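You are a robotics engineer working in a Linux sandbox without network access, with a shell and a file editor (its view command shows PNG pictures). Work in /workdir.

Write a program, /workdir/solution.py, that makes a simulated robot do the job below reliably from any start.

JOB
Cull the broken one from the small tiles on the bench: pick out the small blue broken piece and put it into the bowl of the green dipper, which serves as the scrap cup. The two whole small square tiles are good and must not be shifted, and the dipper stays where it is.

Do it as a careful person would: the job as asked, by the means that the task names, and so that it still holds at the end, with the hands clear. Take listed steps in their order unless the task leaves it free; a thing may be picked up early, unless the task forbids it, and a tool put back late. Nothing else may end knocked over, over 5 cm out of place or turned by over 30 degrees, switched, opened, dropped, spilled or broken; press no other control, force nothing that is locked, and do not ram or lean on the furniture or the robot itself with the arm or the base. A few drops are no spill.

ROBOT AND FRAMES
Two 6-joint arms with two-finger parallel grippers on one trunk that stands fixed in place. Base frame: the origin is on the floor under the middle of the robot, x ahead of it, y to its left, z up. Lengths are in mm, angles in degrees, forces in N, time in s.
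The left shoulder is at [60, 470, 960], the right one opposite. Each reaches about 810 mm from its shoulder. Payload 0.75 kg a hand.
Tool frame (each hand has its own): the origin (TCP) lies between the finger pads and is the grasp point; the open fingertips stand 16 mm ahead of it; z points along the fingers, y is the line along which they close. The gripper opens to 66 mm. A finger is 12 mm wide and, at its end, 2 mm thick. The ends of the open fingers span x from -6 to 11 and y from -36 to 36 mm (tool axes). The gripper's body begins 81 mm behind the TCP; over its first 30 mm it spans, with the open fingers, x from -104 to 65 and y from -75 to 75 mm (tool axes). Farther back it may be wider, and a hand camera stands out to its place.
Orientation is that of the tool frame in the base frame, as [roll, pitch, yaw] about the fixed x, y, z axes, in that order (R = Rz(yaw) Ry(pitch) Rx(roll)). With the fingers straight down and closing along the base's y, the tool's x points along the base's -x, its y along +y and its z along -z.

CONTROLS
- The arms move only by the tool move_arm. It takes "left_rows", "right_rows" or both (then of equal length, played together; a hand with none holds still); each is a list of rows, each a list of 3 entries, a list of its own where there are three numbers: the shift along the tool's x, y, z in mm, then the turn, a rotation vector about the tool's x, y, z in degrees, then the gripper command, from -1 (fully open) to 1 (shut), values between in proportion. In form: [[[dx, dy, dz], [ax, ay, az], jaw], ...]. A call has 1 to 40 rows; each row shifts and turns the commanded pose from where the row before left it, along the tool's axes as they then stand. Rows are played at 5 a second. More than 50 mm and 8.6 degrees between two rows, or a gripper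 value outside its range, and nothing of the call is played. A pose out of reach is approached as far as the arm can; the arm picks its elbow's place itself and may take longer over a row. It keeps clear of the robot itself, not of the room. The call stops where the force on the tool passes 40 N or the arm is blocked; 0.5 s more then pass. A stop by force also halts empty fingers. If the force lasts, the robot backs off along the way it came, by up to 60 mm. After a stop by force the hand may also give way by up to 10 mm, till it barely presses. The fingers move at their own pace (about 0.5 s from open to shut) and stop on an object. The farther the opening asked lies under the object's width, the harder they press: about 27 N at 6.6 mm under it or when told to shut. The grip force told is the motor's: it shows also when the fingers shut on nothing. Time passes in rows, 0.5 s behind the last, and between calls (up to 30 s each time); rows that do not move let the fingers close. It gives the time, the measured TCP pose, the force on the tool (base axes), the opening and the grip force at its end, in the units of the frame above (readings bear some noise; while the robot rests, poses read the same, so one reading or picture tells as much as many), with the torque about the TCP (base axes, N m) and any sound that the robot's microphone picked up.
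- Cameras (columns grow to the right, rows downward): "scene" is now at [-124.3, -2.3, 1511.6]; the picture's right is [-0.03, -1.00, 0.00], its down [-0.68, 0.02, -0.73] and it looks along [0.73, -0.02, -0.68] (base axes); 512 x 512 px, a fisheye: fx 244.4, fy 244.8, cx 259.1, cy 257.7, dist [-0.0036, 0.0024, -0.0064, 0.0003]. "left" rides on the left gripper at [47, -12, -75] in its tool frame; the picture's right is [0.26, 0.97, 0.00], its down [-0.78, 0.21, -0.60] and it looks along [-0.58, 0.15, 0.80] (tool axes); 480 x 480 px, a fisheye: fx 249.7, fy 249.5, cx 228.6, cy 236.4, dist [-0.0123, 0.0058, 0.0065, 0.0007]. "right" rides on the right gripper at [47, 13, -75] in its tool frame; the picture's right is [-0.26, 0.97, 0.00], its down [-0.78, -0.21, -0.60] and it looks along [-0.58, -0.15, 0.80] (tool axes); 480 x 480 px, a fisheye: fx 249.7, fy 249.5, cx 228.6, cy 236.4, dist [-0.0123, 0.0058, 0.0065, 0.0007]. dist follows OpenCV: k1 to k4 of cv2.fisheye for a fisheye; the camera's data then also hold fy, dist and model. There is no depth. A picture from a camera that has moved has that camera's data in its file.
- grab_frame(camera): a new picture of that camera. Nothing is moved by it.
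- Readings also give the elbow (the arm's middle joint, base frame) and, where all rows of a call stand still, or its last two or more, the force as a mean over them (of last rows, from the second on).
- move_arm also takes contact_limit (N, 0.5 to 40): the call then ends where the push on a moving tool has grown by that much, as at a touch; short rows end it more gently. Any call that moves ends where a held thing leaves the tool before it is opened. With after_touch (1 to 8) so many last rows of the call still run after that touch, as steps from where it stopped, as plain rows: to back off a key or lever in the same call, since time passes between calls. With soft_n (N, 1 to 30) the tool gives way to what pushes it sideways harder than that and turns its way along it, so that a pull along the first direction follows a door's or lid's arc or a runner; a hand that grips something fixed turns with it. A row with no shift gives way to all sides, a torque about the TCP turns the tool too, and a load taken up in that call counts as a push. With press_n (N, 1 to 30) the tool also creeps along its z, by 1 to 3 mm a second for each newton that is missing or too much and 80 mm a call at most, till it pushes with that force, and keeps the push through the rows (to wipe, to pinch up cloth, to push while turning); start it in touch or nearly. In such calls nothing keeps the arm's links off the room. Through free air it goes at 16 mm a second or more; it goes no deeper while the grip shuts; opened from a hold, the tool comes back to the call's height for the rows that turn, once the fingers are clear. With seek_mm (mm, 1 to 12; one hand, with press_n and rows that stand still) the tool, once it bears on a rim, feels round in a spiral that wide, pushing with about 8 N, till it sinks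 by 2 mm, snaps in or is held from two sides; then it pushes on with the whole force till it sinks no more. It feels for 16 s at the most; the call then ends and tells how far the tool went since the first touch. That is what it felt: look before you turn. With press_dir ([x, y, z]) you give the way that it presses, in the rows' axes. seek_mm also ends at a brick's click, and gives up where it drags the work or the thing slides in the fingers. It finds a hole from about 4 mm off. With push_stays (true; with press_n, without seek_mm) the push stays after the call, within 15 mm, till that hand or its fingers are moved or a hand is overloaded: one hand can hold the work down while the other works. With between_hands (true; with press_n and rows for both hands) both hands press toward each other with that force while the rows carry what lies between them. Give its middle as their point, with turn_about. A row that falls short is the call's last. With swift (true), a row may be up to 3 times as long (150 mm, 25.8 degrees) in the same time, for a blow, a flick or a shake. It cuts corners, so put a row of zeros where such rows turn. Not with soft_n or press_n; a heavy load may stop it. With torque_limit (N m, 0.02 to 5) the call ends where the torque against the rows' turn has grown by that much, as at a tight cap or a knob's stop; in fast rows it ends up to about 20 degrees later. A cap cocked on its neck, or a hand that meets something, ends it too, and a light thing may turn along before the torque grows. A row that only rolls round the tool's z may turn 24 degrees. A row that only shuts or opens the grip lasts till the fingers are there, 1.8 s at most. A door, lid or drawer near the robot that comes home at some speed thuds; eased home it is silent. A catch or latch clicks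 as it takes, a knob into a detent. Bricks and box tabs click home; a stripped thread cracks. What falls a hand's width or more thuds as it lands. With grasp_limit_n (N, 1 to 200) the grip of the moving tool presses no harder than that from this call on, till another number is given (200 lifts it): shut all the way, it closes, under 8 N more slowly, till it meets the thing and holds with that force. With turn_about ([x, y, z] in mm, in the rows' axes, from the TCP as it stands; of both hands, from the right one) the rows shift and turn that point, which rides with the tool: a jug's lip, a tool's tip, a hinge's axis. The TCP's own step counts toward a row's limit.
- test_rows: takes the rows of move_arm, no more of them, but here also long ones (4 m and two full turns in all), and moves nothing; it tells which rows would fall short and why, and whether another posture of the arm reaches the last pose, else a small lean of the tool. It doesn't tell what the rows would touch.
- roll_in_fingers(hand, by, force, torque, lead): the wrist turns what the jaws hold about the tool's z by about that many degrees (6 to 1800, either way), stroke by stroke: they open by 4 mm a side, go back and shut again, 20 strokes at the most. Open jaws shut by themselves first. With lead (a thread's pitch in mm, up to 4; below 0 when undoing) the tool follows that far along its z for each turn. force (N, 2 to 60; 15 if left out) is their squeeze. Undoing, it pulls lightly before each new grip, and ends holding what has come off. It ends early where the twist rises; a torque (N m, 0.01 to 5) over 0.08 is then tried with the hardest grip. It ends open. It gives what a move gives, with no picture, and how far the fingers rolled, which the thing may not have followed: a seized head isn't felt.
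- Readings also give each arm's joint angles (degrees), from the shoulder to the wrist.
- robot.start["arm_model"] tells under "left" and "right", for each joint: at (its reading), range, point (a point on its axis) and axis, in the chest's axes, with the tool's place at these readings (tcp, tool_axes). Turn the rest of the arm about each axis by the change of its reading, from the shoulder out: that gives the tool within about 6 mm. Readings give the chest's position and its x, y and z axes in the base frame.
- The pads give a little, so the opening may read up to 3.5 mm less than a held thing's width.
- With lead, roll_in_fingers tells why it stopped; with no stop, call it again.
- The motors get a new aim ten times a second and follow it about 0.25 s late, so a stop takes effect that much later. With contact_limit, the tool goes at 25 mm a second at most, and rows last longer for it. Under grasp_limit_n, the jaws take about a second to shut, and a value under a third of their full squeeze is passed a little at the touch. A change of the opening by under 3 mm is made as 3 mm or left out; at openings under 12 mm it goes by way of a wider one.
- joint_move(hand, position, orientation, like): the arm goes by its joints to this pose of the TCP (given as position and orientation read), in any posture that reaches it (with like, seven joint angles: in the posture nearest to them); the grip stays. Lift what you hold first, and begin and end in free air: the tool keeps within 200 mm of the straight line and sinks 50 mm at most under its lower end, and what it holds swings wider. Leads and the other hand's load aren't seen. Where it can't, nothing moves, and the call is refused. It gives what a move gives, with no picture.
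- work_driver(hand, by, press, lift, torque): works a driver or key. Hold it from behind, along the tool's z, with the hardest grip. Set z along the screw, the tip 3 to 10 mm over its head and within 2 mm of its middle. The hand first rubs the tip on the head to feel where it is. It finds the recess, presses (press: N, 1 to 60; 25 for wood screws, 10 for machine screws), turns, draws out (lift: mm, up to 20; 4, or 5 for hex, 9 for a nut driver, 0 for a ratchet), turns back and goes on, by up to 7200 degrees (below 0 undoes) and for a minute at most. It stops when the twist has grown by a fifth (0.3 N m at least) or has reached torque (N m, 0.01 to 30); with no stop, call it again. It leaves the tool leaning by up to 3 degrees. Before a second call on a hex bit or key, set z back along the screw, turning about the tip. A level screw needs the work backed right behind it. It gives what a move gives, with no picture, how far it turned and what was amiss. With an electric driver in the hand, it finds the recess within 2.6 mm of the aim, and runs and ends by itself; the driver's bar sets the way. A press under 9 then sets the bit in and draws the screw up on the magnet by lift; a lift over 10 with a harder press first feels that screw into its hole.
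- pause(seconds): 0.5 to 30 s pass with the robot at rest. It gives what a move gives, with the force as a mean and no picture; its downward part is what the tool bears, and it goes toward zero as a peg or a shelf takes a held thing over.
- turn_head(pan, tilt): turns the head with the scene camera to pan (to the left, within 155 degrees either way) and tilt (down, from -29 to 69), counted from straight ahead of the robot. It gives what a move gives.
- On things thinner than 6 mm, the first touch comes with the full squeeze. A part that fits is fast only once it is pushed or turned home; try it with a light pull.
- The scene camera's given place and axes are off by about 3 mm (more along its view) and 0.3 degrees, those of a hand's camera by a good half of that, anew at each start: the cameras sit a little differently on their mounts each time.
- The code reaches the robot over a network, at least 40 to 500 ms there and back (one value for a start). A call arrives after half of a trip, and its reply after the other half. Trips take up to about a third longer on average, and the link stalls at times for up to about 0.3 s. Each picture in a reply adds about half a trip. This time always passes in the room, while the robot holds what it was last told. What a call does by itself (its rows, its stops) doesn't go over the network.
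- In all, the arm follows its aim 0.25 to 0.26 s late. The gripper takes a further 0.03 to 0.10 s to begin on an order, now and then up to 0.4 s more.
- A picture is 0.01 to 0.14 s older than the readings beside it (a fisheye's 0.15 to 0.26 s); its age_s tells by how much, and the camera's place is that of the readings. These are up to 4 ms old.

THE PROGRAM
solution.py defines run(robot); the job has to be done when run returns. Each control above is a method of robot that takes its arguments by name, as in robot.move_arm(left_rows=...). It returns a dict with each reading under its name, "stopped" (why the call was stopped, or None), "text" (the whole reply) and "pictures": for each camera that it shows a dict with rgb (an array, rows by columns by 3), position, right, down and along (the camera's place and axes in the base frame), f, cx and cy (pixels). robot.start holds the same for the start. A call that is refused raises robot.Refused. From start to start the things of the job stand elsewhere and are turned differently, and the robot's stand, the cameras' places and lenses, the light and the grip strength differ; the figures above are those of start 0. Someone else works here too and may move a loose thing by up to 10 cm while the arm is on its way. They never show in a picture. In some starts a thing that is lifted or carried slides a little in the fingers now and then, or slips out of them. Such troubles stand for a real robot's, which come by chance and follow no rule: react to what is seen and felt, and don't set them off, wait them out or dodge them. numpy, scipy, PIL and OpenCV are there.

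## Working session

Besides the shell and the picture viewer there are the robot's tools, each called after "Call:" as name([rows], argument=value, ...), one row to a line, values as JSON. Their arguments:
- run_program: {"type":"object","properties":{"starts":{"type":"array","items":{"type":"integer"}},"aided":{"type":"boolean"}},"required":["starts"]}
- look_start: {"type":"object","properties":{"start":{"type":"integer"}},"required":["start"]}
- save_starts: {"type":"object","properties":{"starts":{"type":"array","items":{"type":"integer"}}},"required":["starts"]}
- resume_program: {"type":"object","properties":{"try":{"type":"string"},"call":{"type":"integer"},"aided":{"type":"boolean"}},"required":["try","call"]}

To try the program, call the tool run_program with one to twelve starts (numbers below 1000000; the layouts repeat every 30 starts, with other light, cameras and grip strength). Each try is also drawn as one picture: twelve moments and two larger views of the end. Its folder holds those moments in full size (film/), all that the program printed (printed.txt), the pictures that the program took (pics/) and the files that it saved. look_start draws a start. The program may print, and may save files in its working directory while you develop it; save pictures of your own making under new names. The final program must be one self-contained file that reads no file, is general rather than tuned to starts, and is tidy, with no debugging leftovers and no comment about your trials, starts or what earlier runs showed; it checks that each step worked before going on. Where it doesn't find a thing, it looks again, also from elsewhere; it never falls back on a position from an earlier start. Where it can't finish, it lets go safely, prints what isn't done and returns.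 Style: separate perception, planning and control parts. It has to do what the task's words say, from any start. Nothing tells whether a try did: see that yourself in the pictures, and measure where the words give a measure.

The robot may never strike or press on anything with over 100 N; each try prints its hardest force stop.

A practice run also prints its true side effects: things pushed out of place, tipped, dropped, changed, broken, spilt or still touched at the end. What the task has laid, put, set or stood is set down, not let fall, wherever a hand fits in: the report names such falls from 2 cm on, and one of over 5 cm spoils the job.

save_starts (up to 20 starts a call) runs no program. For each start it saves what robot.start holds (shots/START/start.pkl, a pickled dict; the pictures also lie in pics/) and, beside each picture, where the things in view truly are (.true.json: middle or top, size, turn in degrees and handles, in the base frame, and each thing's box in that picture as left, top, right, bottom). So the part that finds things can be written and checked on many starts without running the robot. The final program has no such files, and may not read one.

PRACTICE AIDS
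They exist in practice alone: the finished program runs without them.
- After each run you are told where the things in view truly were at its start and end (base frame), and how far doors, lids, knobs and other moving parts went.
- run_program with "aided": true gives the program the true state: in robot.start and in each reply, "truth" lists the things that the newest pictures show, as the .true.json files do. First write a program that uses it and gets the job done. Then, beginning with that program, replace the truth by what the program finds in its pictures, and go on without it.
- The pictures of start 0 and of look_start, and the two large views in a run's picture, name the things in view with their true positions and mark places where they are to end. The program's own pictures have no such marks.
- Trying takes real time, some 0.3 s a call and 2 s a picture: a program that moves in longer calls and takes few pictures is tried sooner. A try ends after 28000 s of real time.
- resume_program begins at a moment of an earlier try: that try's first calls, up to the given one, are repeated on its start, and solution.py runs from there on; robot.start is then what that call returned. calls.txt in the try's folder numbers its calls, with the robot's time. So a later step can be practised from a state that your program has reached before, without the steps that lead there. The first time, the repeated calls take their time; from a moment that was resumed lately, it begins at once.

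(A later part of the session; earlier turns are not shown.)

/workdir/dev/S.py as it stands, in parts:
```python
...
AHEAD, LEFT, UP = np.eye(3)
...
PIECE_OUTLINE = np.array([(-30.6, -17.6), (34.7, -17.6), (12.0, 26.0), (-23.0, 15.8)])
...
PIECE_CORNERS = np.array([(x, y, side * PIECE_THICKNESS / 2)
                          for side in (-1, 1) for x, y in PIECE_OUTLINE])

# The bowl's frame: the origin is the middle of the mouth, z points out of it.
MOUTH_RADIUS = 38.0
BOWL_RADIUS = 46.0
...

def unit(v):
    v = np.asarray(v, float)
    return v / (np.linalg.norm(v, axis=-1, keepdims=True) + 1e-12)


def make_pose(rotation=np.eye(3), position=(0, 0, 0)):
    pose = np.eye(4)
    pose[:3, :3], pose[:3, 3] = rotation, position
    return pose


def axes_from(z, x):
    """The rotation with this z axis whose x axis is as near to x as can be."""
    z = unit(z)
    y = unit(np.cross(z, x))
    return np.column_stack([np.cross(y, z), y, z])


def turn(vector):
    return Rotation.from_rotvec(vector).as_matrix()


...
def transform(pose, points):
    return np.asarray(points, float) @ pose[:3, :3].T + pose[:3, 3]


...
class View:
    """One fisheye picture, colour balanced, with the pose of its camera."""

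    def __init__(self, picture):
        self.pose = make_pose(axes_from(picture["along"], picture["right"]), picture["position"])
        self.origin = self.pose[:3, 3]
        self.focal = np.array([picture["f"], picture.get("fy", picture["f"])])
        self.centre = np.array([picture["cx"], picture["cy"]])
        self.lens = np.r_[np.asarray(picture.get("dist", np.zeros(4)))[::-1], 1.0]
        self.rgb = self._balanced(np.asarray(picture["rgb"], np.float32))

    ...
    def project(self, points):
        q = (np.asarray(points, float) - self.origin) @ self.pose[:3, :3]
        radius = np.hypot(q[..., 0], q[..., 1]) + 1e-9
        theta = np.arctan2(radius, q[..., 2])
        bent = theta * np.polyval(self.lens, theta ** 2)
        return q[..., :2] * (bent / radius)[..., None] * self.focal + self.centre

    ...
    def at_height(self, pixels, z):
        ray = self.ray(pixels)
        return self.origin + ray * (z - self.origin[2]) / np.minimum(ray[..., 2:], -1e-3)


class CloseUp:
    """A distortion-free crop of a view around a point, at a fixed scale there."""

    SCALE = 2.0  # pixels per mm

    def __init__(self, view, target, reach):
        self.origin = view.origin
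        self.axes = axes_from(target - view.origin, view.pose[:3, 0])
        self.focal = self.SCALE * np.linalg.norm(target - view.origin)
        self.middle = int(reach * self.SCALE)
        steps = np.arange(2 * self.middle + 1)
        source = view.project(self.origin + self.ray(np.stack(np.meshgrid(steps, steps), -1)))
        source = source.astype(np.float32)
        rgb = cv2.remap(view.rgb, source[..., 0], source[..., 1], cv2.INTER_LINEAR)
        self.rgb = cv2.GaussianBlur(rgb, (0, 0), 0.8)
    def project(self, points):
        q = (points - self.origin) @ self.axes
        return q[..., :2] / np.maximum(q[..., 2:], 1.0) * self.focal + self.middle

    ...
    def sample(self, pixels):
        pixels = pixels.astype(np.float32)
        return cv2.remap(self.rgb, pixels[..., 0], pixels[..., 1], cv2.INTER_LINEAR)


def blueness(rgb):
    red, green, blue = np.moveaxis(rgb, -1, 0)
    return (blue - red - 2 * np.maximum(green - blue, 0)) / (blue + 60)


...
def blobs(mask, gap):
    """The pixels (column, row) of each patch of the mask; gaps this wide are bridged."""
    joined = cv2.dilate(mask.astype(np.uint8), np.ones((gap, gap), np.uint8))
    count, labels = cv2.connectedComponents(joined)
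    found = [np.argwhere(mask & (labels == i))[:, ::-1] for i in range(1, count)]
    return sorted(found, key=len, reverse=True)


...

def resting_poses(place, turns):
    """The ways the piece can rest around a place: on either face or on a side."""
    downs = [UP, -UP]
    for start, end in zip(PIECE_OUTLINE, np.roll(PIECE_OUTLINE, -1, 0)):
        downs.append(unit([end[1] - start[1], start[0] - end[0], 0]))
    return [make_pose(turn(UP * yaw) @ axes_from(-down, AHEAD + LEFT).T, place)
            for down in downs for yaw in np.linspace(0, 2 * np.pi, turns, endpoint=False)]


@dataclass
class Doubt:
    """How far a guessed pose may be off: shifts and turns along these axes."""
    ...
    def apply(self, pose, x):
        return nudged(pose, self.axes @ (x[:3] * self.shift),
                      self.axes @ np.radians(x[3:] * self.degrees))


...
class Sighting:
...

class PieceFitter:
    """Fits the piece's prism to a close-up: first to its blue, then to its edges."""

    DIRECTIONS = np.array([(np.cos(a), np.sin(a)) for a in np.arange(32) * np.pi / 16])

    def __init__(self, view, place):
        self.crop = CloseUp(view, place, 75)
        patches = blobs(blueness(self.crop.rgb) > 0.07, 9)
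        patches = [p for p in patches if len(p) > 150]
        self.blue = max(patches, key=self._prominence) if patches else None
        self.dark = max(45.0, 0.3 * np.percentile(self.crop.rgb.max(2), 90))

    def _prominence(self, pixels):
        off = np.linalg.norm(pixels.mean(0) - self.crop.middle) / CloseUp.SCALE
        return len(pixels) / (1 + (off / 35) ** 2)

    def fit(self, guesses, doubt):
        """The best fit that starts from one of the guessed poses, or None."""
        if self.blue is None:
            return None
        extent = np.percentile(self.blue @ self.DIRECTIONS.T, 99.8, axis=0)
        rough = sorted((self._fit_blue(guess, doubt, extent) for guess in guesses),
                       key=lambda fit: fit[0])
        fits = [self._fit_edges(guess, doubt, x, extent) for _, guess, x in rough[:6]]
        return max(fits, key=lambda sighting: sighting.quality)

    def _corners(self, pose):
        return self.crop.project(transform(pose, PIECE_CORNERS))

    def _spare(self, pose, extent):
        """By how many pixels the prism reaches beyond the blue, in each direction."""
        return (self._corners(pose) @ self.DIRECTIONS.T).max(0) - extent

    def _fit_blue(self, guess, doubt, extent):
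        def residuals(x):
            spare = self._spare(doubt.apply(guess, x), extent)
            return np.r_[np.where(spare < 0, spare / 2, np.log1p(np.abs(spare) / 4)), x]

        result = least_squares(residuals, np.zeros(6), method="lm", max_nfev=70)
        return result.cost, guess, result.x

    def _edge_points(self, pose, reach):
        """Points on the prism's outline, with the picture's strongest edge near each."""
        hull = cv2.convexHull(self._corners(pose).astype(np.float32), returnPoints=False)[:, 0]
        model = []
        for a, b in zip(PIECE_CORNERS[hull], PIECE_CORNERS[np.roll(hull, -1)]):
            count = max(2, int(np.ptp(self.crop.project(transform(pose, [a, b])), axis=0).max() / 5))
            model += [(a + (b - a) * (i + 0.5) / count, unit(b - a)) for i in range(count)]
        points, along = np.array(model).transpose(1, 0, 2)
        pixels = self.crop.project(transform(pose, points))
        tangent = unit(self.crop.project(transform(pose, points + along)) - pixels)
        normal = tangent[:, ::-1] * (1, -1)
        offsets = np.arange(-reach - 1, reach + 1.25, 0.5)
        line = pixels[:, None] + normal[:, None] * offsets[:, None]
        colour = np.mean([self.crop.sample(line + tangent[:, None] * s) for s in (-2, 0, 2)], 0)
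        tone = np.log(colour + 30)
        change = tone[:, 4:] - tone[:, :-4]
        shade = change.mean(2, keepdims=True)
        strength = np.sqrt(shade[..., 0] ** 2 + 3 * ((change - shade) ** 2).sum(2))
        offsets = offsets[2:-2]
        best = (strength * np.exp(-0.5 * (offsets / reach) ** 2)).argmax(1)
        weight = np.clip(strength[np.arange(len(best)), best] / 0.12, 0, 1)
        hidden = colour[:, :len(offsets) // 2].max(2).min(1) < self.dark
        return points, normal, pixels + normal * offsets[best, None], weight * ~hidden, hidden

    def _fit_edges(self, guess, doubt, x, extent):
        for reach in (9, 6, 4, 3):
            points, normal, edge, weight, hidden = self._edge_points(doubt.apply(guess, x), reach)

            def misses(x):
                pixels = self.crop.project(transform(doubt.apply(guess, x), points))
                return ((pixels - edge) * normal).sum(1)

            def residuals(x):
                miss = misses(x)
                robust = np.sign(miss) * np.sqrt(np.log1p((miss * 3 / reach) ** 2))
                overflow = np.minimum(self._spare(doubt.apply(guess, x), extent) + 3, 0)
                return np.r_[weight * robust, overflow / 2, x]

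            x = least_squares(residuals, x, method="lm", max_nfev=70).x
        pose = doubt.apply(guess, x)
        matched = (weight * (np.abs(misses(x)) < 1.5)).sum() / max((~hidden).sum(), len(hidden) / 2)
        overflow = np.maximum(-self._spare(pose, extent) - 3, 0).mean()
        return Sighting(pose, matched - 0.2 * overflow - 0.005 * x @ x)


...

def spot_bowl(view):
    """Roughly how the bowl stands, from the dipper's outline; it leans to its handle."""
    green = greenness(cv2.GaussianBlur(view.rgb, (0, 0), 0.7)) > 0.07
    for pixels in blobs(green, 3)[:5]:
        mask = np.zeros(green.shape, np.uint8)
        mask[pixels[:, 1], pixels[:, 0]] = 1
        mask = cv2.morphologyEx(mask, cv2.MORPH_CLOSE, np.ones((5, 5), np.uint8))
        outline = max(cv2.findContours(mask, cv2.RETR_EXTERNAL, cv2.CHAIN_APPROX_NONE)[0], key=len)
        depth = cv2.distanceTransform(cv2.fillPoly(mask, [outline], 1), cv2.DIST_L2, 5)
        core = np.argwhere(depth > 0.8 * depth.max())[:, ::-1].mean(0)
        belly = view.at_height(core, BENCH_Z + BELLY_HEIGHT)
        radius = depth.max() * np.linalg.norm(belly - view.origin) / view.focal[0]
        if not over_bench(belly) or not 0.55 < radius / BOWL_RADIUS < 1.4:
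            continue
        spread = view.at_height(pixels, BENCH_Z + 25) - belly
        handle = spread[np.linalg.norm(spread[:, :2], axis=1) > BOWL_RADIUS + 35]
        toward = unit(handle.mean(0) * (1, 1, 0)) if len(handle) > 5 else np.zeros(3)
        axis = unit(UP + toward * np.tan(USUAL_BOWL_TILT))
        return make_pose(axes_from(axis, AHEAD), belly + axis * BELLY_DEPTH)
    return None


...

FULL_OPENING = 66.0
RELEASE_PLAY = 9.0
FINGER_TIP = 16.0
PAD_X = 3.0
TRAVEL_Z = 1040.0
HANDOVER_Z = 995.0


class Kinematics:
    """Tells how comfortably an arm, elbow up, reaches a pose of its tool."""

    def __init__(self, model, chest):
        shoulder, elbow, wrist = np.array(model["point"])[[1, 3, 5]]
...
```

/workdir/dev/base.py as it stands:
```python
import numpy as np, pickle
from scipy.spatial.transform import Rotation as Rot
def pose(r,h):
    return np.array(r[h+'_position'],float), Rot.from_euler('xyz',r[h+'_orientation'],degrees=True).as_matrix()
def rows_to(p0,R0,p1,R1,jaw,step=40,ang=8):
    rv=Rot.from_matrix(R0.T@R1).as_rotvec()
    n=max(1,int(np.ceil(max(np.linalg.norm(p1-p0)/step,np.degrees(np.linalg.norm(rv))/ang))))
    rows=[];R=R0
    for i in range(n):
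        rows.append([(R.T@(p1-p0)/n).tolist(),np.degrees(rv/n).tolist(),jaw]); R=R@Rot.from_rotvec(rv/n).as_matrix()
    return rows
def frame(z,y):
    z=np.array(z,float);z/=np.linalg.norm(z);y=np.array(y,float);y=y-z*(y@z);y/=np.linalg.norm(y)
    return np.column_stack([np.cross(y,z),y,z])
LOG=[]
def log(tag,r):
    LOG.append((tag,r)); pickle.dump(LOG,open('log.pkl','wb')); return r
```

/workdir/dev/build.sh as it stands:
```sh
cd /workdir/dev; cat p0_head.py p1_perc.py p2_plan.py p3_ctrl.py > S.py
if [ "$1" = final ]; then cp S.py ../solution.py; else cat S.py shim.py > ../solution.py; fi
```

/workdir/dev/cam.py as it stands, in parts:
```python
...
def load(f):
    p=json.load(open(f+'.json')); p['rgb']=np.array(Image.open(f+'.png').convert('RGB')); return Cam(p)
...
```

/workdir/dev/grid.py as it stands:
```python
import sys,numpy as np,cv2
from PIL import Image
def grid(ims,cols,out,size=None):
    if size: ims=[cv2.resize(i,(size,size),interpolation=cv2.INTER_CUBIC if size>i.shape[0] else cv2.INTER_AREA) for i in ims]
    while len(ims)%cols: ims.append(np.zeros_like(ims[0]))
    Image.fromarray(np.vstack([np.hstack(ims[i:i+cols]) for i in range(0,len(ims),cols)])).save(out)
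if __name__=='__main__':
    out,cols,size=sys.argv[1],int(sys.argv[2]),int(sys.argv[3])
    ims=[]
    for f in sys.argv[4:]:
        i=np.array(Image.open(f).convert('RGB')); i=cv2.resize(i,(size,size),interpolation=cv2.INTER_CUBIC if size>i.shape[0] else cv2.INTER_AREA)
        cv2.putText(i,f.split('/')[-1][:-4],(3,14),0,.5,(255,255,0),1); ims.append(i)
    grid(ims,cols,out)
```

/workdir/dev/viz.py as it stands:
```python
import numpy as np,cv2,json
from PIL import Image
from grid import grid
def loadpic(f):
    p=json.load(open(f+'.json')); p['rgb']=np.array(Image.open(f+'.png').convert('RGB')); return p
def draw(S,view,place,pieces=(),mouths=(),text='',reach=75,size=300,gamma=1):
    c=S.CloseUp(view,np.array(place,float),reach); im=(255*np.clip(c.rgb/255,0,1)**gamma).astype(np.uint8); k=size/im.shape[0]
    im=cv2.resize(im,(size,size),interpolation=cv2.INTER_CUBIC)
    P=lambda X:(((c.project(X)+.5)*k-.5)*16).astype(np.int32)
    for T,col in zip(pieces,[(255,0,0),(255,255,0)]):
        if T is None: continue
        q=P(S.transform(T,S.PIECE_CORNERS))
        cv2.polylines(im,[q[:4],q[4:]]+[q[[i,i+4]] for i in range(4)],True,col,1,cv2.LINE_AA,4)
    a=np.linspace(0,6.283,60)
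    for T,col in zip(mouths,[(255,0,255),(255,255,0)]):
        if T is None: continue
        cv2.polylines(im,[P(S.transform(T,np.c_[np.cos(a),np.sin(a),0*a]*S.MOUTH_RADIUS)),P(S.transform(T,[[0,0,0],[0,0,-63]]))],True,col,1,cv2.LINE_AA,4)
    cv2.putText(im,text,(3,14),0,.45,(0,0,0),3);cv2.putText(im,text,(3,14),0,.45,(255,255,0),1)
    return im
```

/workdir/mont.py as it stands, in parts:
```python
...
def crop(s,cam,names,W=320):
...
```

```bash
cd /workdir; cut -c1-210 runs/006_start20/printed.txt | head -90
```

```text
 1 t=2.2 right n=8 [283.7, -267.6, 1137.2] F [9.6, 9.8, 7.6] w 65.9 0.0 q [ 42  -9  85   0 104  42]  
 2 t=4.5 left n=8 [282.3, 267.4, 1137.3] F [9.6, -11.4, 8.3] w 65.9 0.1 q [ 42  -9  86   0 104  42]  
survey [ 514.90645597 -126.64973468  885.        ] [491.40516797  62.14761624 918.43380852] [ 0.09636724 -0.29360664  0.95105652]
 5 t=11.9 right n=25 [499.5, -135.0, 971.5] F [2.4, 2.8, 6.4] w 65.9 0.0 q [ 37  30  64   0  71 -54]  
   [6r] find_resting_piece q=0.98 (array([ 505.6, -127. ,  883.6]), array([-9.3, -0.3, -1.4])) 
 7 t=15.4 right n=7 [503.7, -136.7, 935.8] F [-21.5, -15.6, -5.8] w 65.9 0.1 q [ 37  39  55   0  80 -64]  
 8 t=16.6 right n=3 [506.9, -135.8, 941.5] F [-21.0, -15.3, -5.6] w 65.9 0.0 q [ 37  39  54   0  81 -63]  
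   [9r] track_piece q=0.94 (array([ 501.7, -123.6,  883.2]), array([-3.9,  3.4, -0.3])) [-8.3 -0.1  0.2]
pick off 45 [ 12.6  -2.8 -43. ] [ 501.7 -123.6  883.2]
 10 t=19.0 right n=7 [505.0, -127.0, 918.9] F [-23.1, -20.2, -4.2] w 65.9 0.1 q [ 40  46  46  -7  87 -60]  
 11 t=20.2 right n=3 [504.8, -126.0, 916.5] F [-22.9, -19.7, -5.5] w 65.9 0.1 q [ 40  46  45  -7  88 -60]  
   [12r] track_piece q=0.97 (array([ 501.9, -127.5,  888.1]), array([ 0.2, -3.9,  4.9])) [ 4.   1.1 -0.4]
pick off 20 [ -6.1  -0.7 -14.7] [ 501.9 -127.5  888.1]
 13 t=22.1 right n=5 [504.1, -127.4, 898.5] F [18.0, 15.5, 10.7] w 65.9 0.1 q [ 39  45  51  -3  82 -61]  
 14 t=23.4 right n=3 [503.9, -127.8, 899.0] F [19.1, 19.1, 7.4] w 65.9 0.0 q [ 39  44  53  -3  80 -61]  
 15 t=24.7 right n=3 [509.4, -138.3, 899.2] F [2.3, 3.1, -0.8] w 65.9 0.1 q [ 38  44  53  -4  80 -62]  
   [16r] track_piece q=0.89 (array([ 499.5, -122.5,  885.1]), array([-2.4,  5. , -3.1])) [-4.1 -0.6  1. ]
pick off 0 [12.9 -3.1  1.4] [ 499.5 -122.5  885.1]
 17 t=26.5 right n=3 [509.3, -140.0, 899.5] F [18.9, 14.6, 5.0] w 42.1 32.8 q [ 38  44  53  -3  81 -62]  
width 42.1
 18 t=28.7 right n=8 [497.0, -142.4, 924.8] F [-0.6, -0.8, -10.2] w 42.1 32.5 q [ 38  43  50  -3  87 -62]  
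   [19r] track_piece q=0.75 (array([ 491.9, -130.8,  915.4]), array([-0.1,  7.2,  4.3])) [3.  1.8 8.3]
 20 t=33.0 right n=16 [500.3, -74.4, 974.0] F [20.7, 12.4, 0.0] w 42.1 33.0 q [ 33  30  74  37  52 -66]  
   [21r] track_piece q=0.32 (array([490.1, -69. , 980. ]), array([ -9.4, -10.3,   4.3])) [ 0.2 -9.9 -4.9]
 22 t=42.1 left n=40 [347.0, 133.3, 1140.9] F [-12.5, 6.8, -9.7] w 65.9 0.1 q [  34   -6   96   44   60 -169]  
 23 t=45.0 left n=11 [470.5, -17.9, 1082.3] F [-21.7, 18.3, -9.7] w 65.9 0.1 q [  40   34   50   39   60 -159]  
   [24l] track_piece q=0.92 (array([504.1, -66.8, 985.6]), array([13.9,  2.2,  5.6])) [ 1.6 13.7 -2.1]
handover offset [13.9  2.2  5.6] [ 1.6 13.7 -2.1]
 25 t=47.8 left n=9 [507.8, -11.0, 1029.1] F [-17.3, 10.8, -3.0] w 65.9 0.0 q [  35   56   18   43   80 -148]  
 26 t=48.6 left n=3 [508.0, -11.0, 1031.9] F [-15.3, 10.2, -2.5] w 65.9 0.0 q [  35   57   17   43   80 -148]  
 27 t=49.9 left n=3 [510.0, -8.8, 1031.4] F [7.3, -4.9, 3.5] w 65.9 0.0 q [  35   57   17   44   81 -148]  
   [28l] track_piece q=0.95 (array([504.1, -68.3, 994.1]), array([ 0.1, -1.6,  8.5])) [ 1.2  0.6 -1.1]
take off 60 [ -2.2 -11.1 -53.6] [504.1 -68.3 994.1]
 29 t=51.0 left n=5 [510.1, -8.7, 1031.0] F [5.6, -4.5, 3.4] w 65.9 0.1 q [  35   57   17   44   81 -148]  
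 30 t=51.9 left n=5 [510.6, -9.0, 1018.8] F [15.5, -10.1, 2.1] w 65.9 0.1 q [  35   57   18   44   80 -149]  
 31 t=52.8 left n=5 [509.1, -8.5, 1033.3] F [-12.5, 8.6, -1.6] w 65.9 0.1 q [  35   57   16   44   81 -148]  
   [32l] track_piece q=0.96 (array([504.6, -67.9, 995.4]), array([0.5, 0.4, 1.3])) [-0.2  0.7 -0.9]
take off 35 [ -4.9 -10.2 -53.7] [504.6 -67.9 995.4]
 33 t=53.9 left n=8 [508.4, -10.0, 1030.4] F [6.0, -4.0, 3.8] w 65.9 0.1 q [  35   57   17   44   81 -148]  
 34 t=54.8 left n=8 [507.9, -12.1, 1023.2] F [-5.2, 4.5, -0.9] w 65.9 0.0 q [  35   57   18   44   80 -149]  
 35 t=55.6 left n=7 [507.0, -14.1, 1018.7] F [-2.8, 3.2, -1.8] w 65.9 0.0 q [  36   57   18   43   80 -149]  
   [36l] track_piece q=0.94 (array([505. , -66.7, 995.5]), array([0.3, 1.3, 0.2])) [ 0.  -0.4  1.3]
take off 0 [ -4.4 -16.8 -38.7] [505.  -66.7 995.5]
 38 t=57.9 left n=3 [506.5, -14.4, 1025.2] F [1.7, 0.1, 1.4] w 0.0 25.7 q [  36   59   13   43   82 -147]  
width 0.0
 39 t=59.3 right n=3 [500.1, -75.7, 979.2] F [-0.5, 0.4, -5.1] w 65.9 0.2 q [ 33  29  74  37  51 -66]  
 40 t=61.6 right n=8 [491.4, -119.9, 1015.3] F [6.9, 3.4, -4.2] w 65.9 0.2 q [ 28  22  78  37  58 -66]  
   [41l] track_piece q=-0.87 (array([ 534.4,   11.6, 1005. ]), array([28.5, 38.2, -9.8])) [16.4  4.8 14.2]
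plan [480.  43. 917.] [-0.06 -0.46 -0.89] 2.135795801013484 -6.274833024333198 (np.float64(43.45477518362736), np.float64(-25.390515120108347), np.float64(68.79019788114606), np.float64(149.61053978188124))
 42 t=66.4 left n=17 [452.8, 197.0, 1048.8] F [16.0, -11.5, 5.6] w 0.0 26.3 q [  23   11   85   31   69 -156]  
   [43l] find_mouth q=0.83 (array([481.6,  73.3, 929.8]), array([-9.8, 11.1, 11.4])) [-0.6  5.5  1.7]
   [43l] track_piece q=-0.49 (array([ 487.3,  225.6, 1055. ]), array([14.4, -7.8, 17.6])) [10.2 -2.8 -2.3]
plan 75 [456.8  59.5 906. ] [-0.21 -0.42 -0.88] 0.18156317180590714 -11.358911197315784 [481.6  73.3 929.8] [ 0.2  -0.28  0.94] [ 38.  -16.1 -18.7]
 44 t=73.0 left n=30 [495.9, 66.6, 1000.2] F [-15.1, 9.9, -6.2] w 0.0 26.0 q [  34   54   19   28   99 -141]  
 45 t=74.5 left n=9 [490.0, 55.8, 998.7] F [2.0, 0.1, 0.7] w 0.0 25.0 q [  35   58   12   28  101 -140]  
 46 t=75.9 left n=8 [482.4, 48.3, 990.8] F [-5.1, 4.8, 1.3] w 0.0 25.9 q [  36   58   14   28  101 -140]  
   [47l] find_mouth q=0.88 (array([476.9,  71.9, 926.5]), array([-4.7, -1.4, -3.3])) [-0.   0.3  0.1]
   [47l] track_piece q=0.51 (array([529.7,  67.8, 991.1]), array([ 6.4,  0.3, -2.4])) [-5.9 -2.9  1.4]
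plan 35 [448.4  56.7 905.9] [-0.19 -0.44 -0.88] 0.03354316327715823 -14.114666787691561 [476.9  71.9 926.5] [ 0.2  -0.28  0.94] [ 44.6 -17.4 -17.9]
 48 t=79.4 left n=12 [464.5, 33.0, 918.0] F [28.1, -21.5, 3.6] w 0.0 26.2 q [  38   50   42   28   83 -146]  
 49 t=81.5 left n=7 [449.0, 46.2, 933.8] F [26.0, -19.1, 1.4] w 0.0 25.6 q [  38   43   53   28   78 -149]  
 50 t=82.9 left n=4 [451.4, 49.2, 936.3] F [-5.5, 3.6, -8.5] w 0.0 25.6 q [  38   42   53   28   79 -149]  
   [51l] find_mouth q=0.75 (array([469.4,  78.9, 923.9]), array([-7.5,  7. , -2.6])) [ 1.2 -6.3 -2.1]
   [51l] track_piece q=0.37 (array([508.6,  63. , 938.7]), array([ 9.8, -5.5,  2. ])) [ 5.2  1.2 -1.5]
plan 3 [437.   64.2 904. ] [-0.19 -0.43 -0.88] 0.028664040858882717 -17.83541292443448 [469.4  78.9 923.9] [ 0.09 -0.3   0.95] [ 54.4 -11.7 -19.2]
 52 t=85.5 left n=8 [441.2, 56.7, 909.5] F [21.6, -16.9, 0.0] w 0.0 25.3 q [  38   40   63   29   72 -153]  
 53 t=87.0 left n=4 [436.6, 60.6, 905.1] F [20.5, -15.8, -1.0] w 0.0 25.9 q [  38   39   66   29   70 -154]  
 54 t=88.5 left n=3 [434.4, 63.6, 904.9] F [6.6, -6.4, -4.9] w 0.0 26.0 q [  38   38   66   29   71 -154]  
   [55l] find_mouth q=0.33 (array([506.4,  86. , 913.3]), array([ 37. ,   7.1, -10.6])) [  1.5 -11.8  -3.9]
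 57 t=90.6 left n=3 [434.5, 63.8, 905.9] F [10.6, -9.0, -3.1] w 27.0 0.0 q [  38   38   66   29   71 -154]  
   [58l] find_mouth q=0.46 (array([499.9,  84.2, 911.3]), array([ 30.5,   5.3, -12.6])) [  2.4 -15.4  -5.1]
 59 t=99.3 left n=40 [376.9, 227.4, 1014.2] F [-4.7, -2.9, -8.7] w 27.0 0.0 q [  21    1  105   38   69 -167] stopped in row 38 (left hand): the force on the tool passed its limit at 40 N (the readings are from
Traceback (most recent call last):
  File "solution.py", line 761, in run
    try: _run(_Spy(robot))
         ~~~~^^^^^^^^^^^^^
  File "solution.py", line 711, in run
    Job(robot).run()
    ~~~~~~~~~~~~~~^^
  File "solution.py", line 703, in run
    taker.move(nudged(taker.pose, bowl[:3, 2] * 90), pace=8)
    ~~~~~~~~~~^^^^^^^^^^^^^^^^^^^^^^^^^^^^^^^^^^^^^^^^^^^^^^
  File "solution.py", line 614, in move
    self._play(rows + self._still(1))
    ~~~~~~~~~~^^^^^^^^^^^^^^^^^^^^^^^
  File "solution.py", line 595, in _play
    raise Setback(f"the {self.name} arm was stopped: {reply['stopped']}")
<run_path>.Setback: the left arm was stopped: stopped in row 38 (left hand): the force on the tool passed its limit at 40 N (the readings are from after the stop); the commanded pose is now the measured one

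Traceback (most recent call last):
```

View /workdir/runs/006_start20/fits.png

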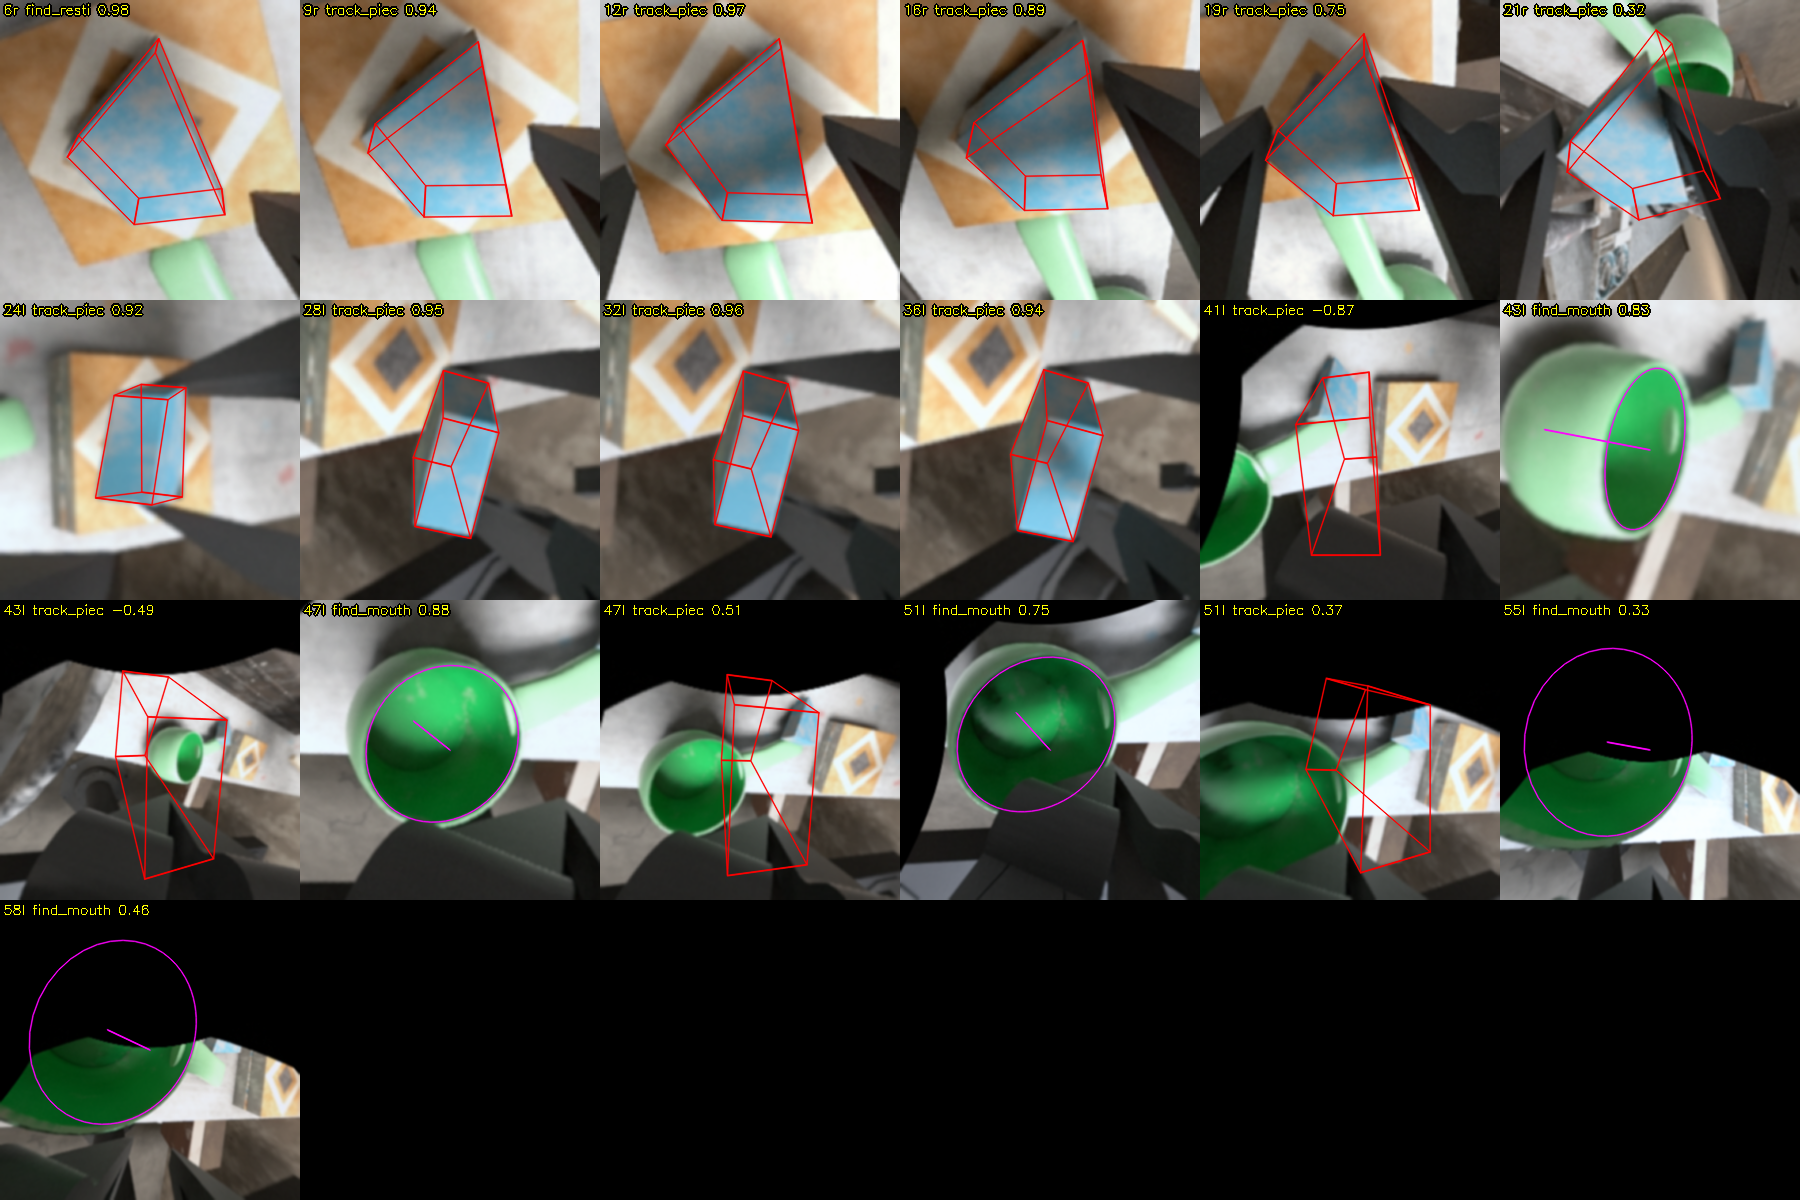

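```bash
cd /workdir/dev; python3 - <<'E'
import pickle
st,L,F=pickle.load(open('../runs/006_start20/log.pkl','rb'))
keys=set(st)
for i,(n,k,r) in enumerate(L):
    ex={a:b for a,b in r.items() if a not in keys and 'mean force' not in a and 'allow' not in a}
    if ex and n=='move_arm': print(i+1,str(ex)[:420])
print(L[25][2]['text'][:500])
E
cd ../runs/006_start20/pics; ls *.png | tr '\n' ' '; python3 ../../../dev/grid.py /workdir/v.png 3 520 $(ls *_left.png *_right.png | grep -v ^000 | sed -n '4,7p;10,11p')
```

```text
26 {'left hand out of reach, approached as far as the arm can': 'row 1 (row 1: the arm is stretched; short by 5.0 mm and 0.0 degrees)'}
29 {'left hand out of reach, approached as far as the arm can': 'row 1 (row 1: the arm is stretched; short by 6.0 mm and 1.0 degrees)'}
30 {'left hand out of reach, approached as far as the arm can': 'row 1 (row 1: the arm is stretched; short by 3.0 mm and 0.0 degrees)'}
31 {'left hand out of reach, approached as far as the arm can': 'row 1 (row 1: the arm is stretched; short by 4.0 mm and 0.0 degrees)'}
33 {'left hand out of reach, approached as far as the arm can': 'row 1 (row 1: the arm is stretched; short by 4.0 mm and 0.0 degrees)'}
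34 {'left hand out of reach, approached as far as the arm can': 'row 1 (row 1: the arm is stretched; short by 4.0 mm and 0.0 degrees)'}
35 {'left hand out of reach, approached as far as the arm can': 'row 1 (row 1: the arm is stretched; short by 5.0 mm and 0.0 degrees)'}
44 {'left hand out of reach, approached as far as the arm can': 'row 25 (row 25: the arm is stretched; short by 6.0 mm and 1.0 degrees)'}
45 {'left hand out of reach, approached as far as the arm can': 'row 4 (row 4: the arm is stretched; short by 7.0 mm and 0.0 degrees)'}
46 {'left hand out of reach, approached as far as the arm can': 'row 4 (row 4: the arm is stretched; short by 6.0 mm and 1.0 degrees)'}
59 {'stops so far': '1, the hardest at 40 N', 'stopped in row 38 (left hand)': 'the force on the tool passed its limit at 40 N (the readings are from after the stop); the commanded pose is now the measured one'}
clock: 48.6
left_position: [508.0, -11.0, 1031.9]
left_orientation: [129.8, 0.7, -6.5]
left_force: [-15.3, 10.2, -2.5]
left_moment: [-0.09, -0.23, 0.23]
left_width: 65.9
left_finger_force: 0.0
left_joint angles: [35.2, 56.6, 0.0, 17.1, 43.4, 80.4, -148.4]
left_elbow: [292.1, 306.9, 1076.1]
left hand out of reach, approached as far as the arm can: row 1 (row 1: the arm is stretched; short by 5.0 mm and 0.0 degrees)
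right_position: [500.1, -75.5, 976.9]
right_orientation: [-177.0, 41.5, -97.6]
rig
000_left.png 000_right.png 000_scene.png 005_scene.png 008_right.png 011_right.png 015_right.png 020_right.png 023_right.png 026_right.png 030_left.png 035_left.png 039_left.png 044_left.png 045_right.png 050_left.png 053_left.png 058_left.png 063_left.png 068_left.png 069_right.png 072_left.png 
```

View /workdir/v.png

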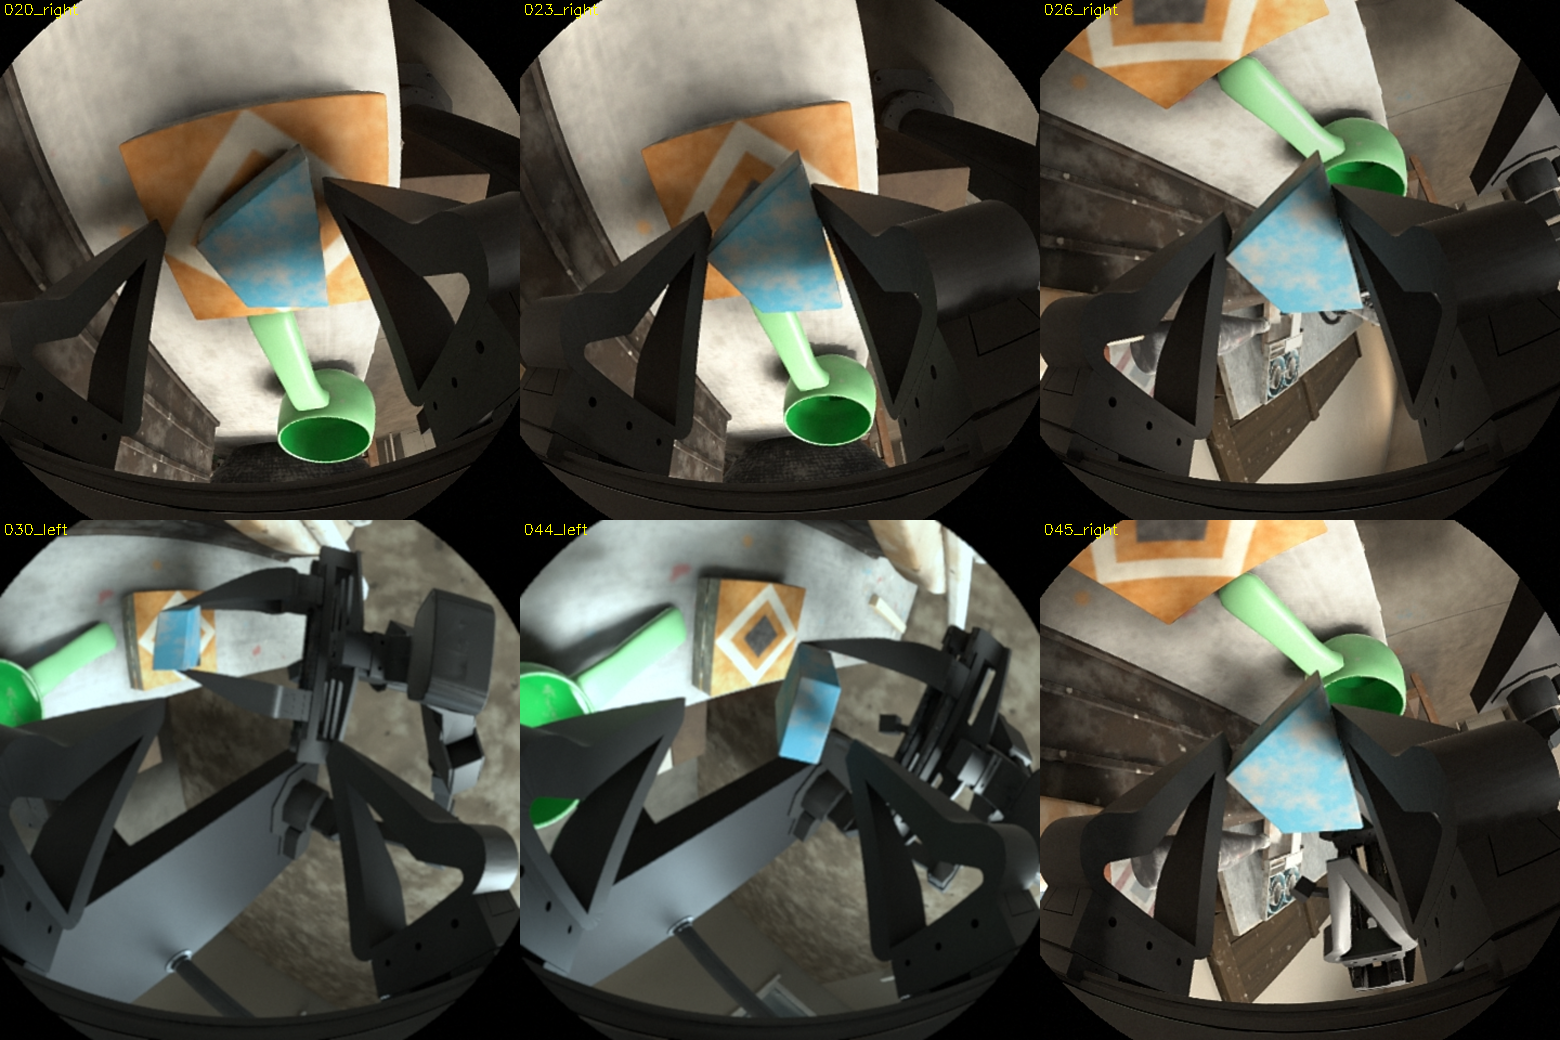

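```bash
cd /workdir/dev; python3 - <<'E'
s=open('p0_head.py').read()
s=s.replace('''
# The bowl's frame''','''PIECE_SIDES = np.roll(PIECE_OUTLINE, -1, 0) - PIECE_OUTLINE
PIECE_NORMALS = np.array([(0, 0, -1), (0, 0, 1)]
                         + [np.array([dy, -dx, 0]) / np.hypot(dx, dy) for dx, dy in PIECE_SIDES])
PIECE_FACE_DISTANCES = (PIECE_CORNERS @ PIECE_NORMALS.T).max(0)
# Each edge: its two corners and its two faces.
PIECE_EDGES = np.array([edge for i in range(4) for edge in (
    (i, (i + 1) % 4, 0, 2 + i), (4 + i, 4 + (i + 1) % 4, 1, 2 + i), (i, 4 + i, 2 + i, 2 + (i - 1) % 4))])

# The bowl's frame''')
s=s.replace('''

def unit(v):''','''
FULL_OPENING = 66.0
FINGER_TIP = 16.0
PAD_X = 3.0


def finger_section(back):
    """A finger's half width and thickness, this far behind its tip."""
    return 6 + 0.22 * back, np.minimum(2 + 0.38 * back, 22)


def unit(v):''')
open('p0_head.py','w').write(s)

s=open('p1_perc.py').read()
s=s.replace('''    def __init__(self, picture):
        self.pose''','''    def __init__(self, picture, tool=None, opening=FULL_OPENING):
        self.tool, self.opening = tool, opening
        self.pose''')
s=s.replace('''        return self.origin + ray * (z - self.origin[2]) / np.minimum(ray[..., 2:], -1e-3)
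''','''        return self.origin + ray * (z - self.origin[2]) / np.minimum(ray[..., 2:], -1e-3)

    def hides(self, points):
        """Which points lie outside the picture or behind the fingers of the camera's hand."""
        pixels = self.project(points)
        size = np.array(self.rgb.shape[1::-1])
        hidden = ((pixels < 3) | (pixels > size - 4)).any(1)
        hidden |= np.linalg.norm(pixels - self.centre, axis=1) > 1.08 * self.focal[0]
        if self.tool is not None:
            sight = np.linspace(self.origin, points, 40)[10:-1]
            x, y, z = np.moveaxis(transform(np.linalg.inv(self.tool), sight), -1, 0)
            half_width, thickness = finger_section(FINGER_TIP - z)
            out = np.abs(y) - self.opening / 2
            hidden |= ((z < FINGER_TIP + 2) & (np.abs(x - PAD_X) < half_width + 3)
                       & (out > -1) & (out < thickness + 3)).any(0)
        return hidden
''')
a=s.index("def resting_poses"); b=s.index("@dataclass\nclass Doubt")
s=s[:a]+'''def resting_poses(place):
    """The ways the piece can rest around a place: on either face or on a side."""
    return [make_pose(turn(UP * yaw) @ axes_from(-down, AHEAD + LEFT).T, place)
            for down in PIECE_NORMALS for yaw in np.arange(8) * np.pi / 4]


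'''+s[b:]
a=s.index("class PieceFitter"); b=s.index("def spot_bowl")
s=s[:a]+'''class PieceFitter:
    """Fits the piece's prism to a close-up: first to its blue, then to its edges."""

    DIRECTIONS = np.array([(np.cos(a), np.sin(a)) for a in np.arange(32) * np.pi / 16])
    STEP = 0.5  # pixels between samples across an edge

    def __init__(self, view, place):
        self.view = view
        self.crop = CloseUp(view, place, 75)
        patches = [p for p in blobs(blueness(self.crop.rgb) > 0.08, 9) if len(p) > 100]
        self.blue = max(patches, key=self._prominence) if patches else None
        if patches:
            self.extent = np.percentile(self.blue @ self.DIRECTIONS.T, 99.5, axis=0)

    def _prominence(self, pixels):
        off = np.linalg.norm(pixels.mean(0) - self.crop.middle) / CloseUp.SCALE
        return len(pixels) / (1 + (off / 35) ** 2)

    def fit(self, guesses, doubt):
        """The best fit that starts from one of the guessed poses, or None."""
        if self.blue is None:
            return None
        rough = sorted((self._fit_blue(guess, doubt) for guess in guesses), key=lambda fit: fit[0])
        starts = [(guess, x) for _, guess, x in rough[:8]]
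        if len(guesses) == 1:
            starts.append((guesses[0], np.zeros(6)))
        _, quality, guess, x = max((self._fit_edges(guess, doubt, x) for guess, x in starts),
                                   key=lambda fit: fit[0])
        # A thin side face is easily taken for a wider one: try the neighbouring fits too.
        steps = np.vstack([np.zeros(6), 1.2 * np.eye(6)[3:], -1.2 * np.eye(6)[3:]])
        _, quality, guess, x = max((self._fit_edges(guess, doubt, x + step) for step in steps),
                                   key=lambda fit: fit[0])
        return Sighting(doubt.apply(guess, x), quality)

    def _spare(self, pose):
        """By how many pixels the prism reaches beyond the blue, in each direction."""
        corners = self.crop.project(transform(pose, PIECE_CORNERS))
        return (corners @ self.DIRECTIONS.T).max(0) - self.extent

    def _fit_blue(self, guess, doubt):
        def residuals(x):
            spare = self._spare(doubt.apply(guess, x))
            return np.r_[np.where(spare < 0, spare / 2, 0.6 * np.log1p(np.abs(spare) / 4)), x]

        result = least_squares(residuals, np.zeros(6), method="lm", max_nfev=70)
        return result.cost, guess, result.x

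    def _visible_edges(self, pose):
        """Points on the edges in sight, their directions, and how much each one counts."""
        eye = transform(np.linalg.inv(pose), self.crop.origin)
        facing = (PIECE_NORMALS @ eye - PIECE_FACE_DISTANCES) / np.linalg.norm(eye)
        corners = self.crop.project(transform(pose, PIECE_CORNERS))
        samples = []
        for a, b, *faces in PIECE_EDGES:
            low, high = np.sort(facing[faces])
            # The far edge of a face that is seen at a graze cannot be told from the near one.
            if high < 0.1:
                continue
            count = int(np.linalg.norm(corners[a] - corners[b]) / 6)
            side = PIECE_CORNERS[b] - PIECE_CORNERS[a]
            samples += [(*(PIECE_CORNERS[a] + side * (i + 0.5) / count), *unit(side), low < 0.1)
                        for i in range(count)]
        samples = np.array(samples)
        shown = ~self.view.hides(transform(pose, samples[:, :3]))
        return samples[shown, :3], samples[shown, 3:6], samples[shown, 6] > 0

    def _edge_strength(self, pose, points, along, reach):
        """How sharply the colour changes at each offset across the edges."""
        pixels = self.crop.project(transform(pose, points))
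        tangent = unit(self.crop.project(transform(pose, points + along)) - pixels)
        normal = tangent[:, ::-1] * (1, -1)
        offsets = np.arange(-reach - 5, reach + 5.1, self.STEP)
        line = pixels[:, None] + normal[:, None] * offsets[:, None]
        colour = np.mean([self.crop.sample(line + tangent[:, None] * s) for s in (-4, -2, 0, 2, 4)], 0)
        tone = np.log(colour + 30)
        change = tone[:, 13:-7] - tone[:, 7:-13] - 0.22 * (tone[:, 20:] - tone[:, :-20])
        shade = change.mean(2, keepdims=True)
        strength = np.sqrt(shade[..., 0] ** 2 + 2 * ((change - shade) ** 2).sum(2))
        peak = strength >= cv2.dilate(strength, np.ones((1, 9), np.uint8))
        return pixels, normal, offsets[10:-10], peak * strength / (strength + 0.04)

    def _fit_edges(self, guess, doubt, x):
        """Score, share of the outline matched, guess and parameters of the nearest fit."""
        for reach in (10, 7, 5, 3, 3):
            pose = doubt.apply(guess, x)
            points, along, outline = self._visible_edges(pose)
            if len(points) < 8:
                return -np.inf, 0.0, guess, x
            pixels, normal, offsets, strength = self._edge_strength(pose, points, along, reach)
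            best = (strength * np.exp(-(offsets / reach) ** 2)).argmax(1)
            weight = strength[np.arange(len(best)), best]
            edge = pixels + normal * offsets[best, None]

            def misses(x):
                seen = self.crop.project(transform(doubt.apply(guess, x), points))
                return ((seen - edge) * normal).sum(1)

            def residuals(x):
                miss = misses(x)
                robust = np.sign(miss) * np.sqrt(np.log1p((miss * 3 / reach) ** 2))
                overflow = np.minimum(self._spare(doubt.apply(guess, x)) + 3, 0)
                return np.r_[1.5 * weight * robust, overflow / 2, x]

            x = least_squares(residuals, x, method="lm", max_nfev=28).x
        match = weight * np.exp(-(misses(x) / 1.5) ** 2)
        overflow = np.maximum(-self._spare(doubt.apply(guess, x)) - 3, 0).mean()
        score = (match - np.where(outline, 0.3, 0.2)).sum() - 10 * overflow - 0.5 * x @ x
        quality = (match[outline] > 0.3).sum() / max(outline.sum(), 15) - 0.2 * overflow
        return score, quality, guess, x


def find_resting_piece(view, place):
    """The pose of the piece that rests near a place, any way up."""
    fitter = PieceFitter(view, place)
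    if fitter.blue is None:
        return None
    ray = fitter.crop.ray(fitter.blue.mean(0))
    place = view.origin + ray * np.linalg.norm(place - view.origin)
    return fitter.fit(resting_poses(place), Doubt((15, 15, 15), (3, 3, 20), np.eye(3)))


def track_piece(view, guess, shift, degrees):
    """The pose of the piece, known to within about so many mm and degrees in its own axes."""
    doubt = Doubt(np.ones(3) * shift, np.ones(3) * degrees, guess[:3, :3])
    return PieceFitter(view, guess[:3, 3]).fit([guess], doubt)


'''+s[b:]
open('p1_perc.py','w').write(s)
E
sh build.sh; cat > replay.py <<'E'
import S,pickle,numpy as np,sys,time
from base import pose
from viz import draw,grid
np.set_printoptions(suppress=True,precision=2,linewidth=200)
def views(run):
    st,L,F=pickle.load(open(f'{run}/log.pkl','rb')); last=st; V={}
    for i,(n,k,r) in enumerate(L):
        if n=='grab_frame':
            for c,p in r['pictures'].items():
                if c=='scene': V[p['tag']]=lambda p=p:S.View(p)
                else:
                    t,R=pose(last,c); V[p['tag']]=lambda p=p,T=S.make_pose(R,t),w=last[c+'_width']:S.View(p,T,w)
        elif 'left_position' in r: last=r
    return V,F
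E
cat > t6.py <<'E'
from replay import *
V,F=views('../runs/006_start20'); ims=[]
for name,tag,guess,a,T,q in F[:10]:
    v=V[tag](); t=time.time()
    if name=='find_resting_piece': r=S.find_resting_piece(v,guess); P0=r.pose
    elif tag in('9r','12r','16r'): r=S.track_piece(v,P0,6,3)
    elif tag in('19r','21r'): r=S.track_piece(v,v.tool@held,4,4)
    else: r=S.track_piece(v,guess,*a)
    if tag in('16r','19r','21r'): held=np.linalg.inv(v.tool)@r.pose; print(held[:3].round(2))
    print(tag,r.pose[:3,3],r.pose[:3,2],r.pose[:3,0],round(r.quality,2),round(time.time()-t,1))
    ims.append(draw(S,v,r.pose[:3,3],[r.pose],text=tag,reach=50,size=360,gamma=.8))
grid(ims,5,'../v.png')
E
python3 t6.py
```

```text
6r [ 503.12 -132.    891.81] [-0.08  0.05  1.  ] [ 0.16 -0.99  0.06] 0.89 1.8
9r [ 502.73 -129.2   887.59] [-0.02  0.05  1.  ] [ 0.17 -0.98  0.05] 1.0 0.3
12r [ 502.36 -129.55  889.52] [-0.    0.03  1.  ] [ 0.18 -0.98  0.03] 0.9 0.3
[[  1.    -0.01  -0.01 -10.65]
 [ -0.01  -1.    -0.06   7.31]
 [ -0.01   0.06  -1.    10.06]]
16r [ 501.18 -129.23  888.33] [-0.02  0.04  1.  ] [ 0.18 -0.98  0.04] 0.97 0.3
[[  1.    -0.09  -0.04 -12.67]
 [ -0.09  -0.99  -0.06   2.71]
 [ -0.03   0.06  -1.     9.17]]
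19r [ 492.47 -130.76  915.  ] [0.02 0.09 1.  ] [ 0.26 -0.96  0.08] 0.94 0.4
[[ 1.   -0.09 -0.02 -5.78]
 [-0.09 -0.99 -0.1   8.49]
 [-0.01  0.1  -1.   -2.52]]
21r [492.16 -70.36 979.4 ] [-0.04 -0.65  0.76] [-0.01 -0.76 -0.65] 0.66 0.4
24l [504.71 -63.5  989.87] [-0.05 -0.65  0.75] [-0.11 -0.75 -0.66] 0.78 0.4
28l [507.38 -64.12 996.38] [-0.05 -0.65  0.76] [-0.13 -0.75 -0.65] 0.75 0.4
32l [507.39 -63.71 996.5 ] [-0.08 -0.67  0.73] [-0.15 -0.72 -0.68] 0.83 0.4
36l [506.07 -64.73 996.52] [-0.06 -0.64  0.76] [-0.15 -0.75 -0.64] 0.92 0.3
```

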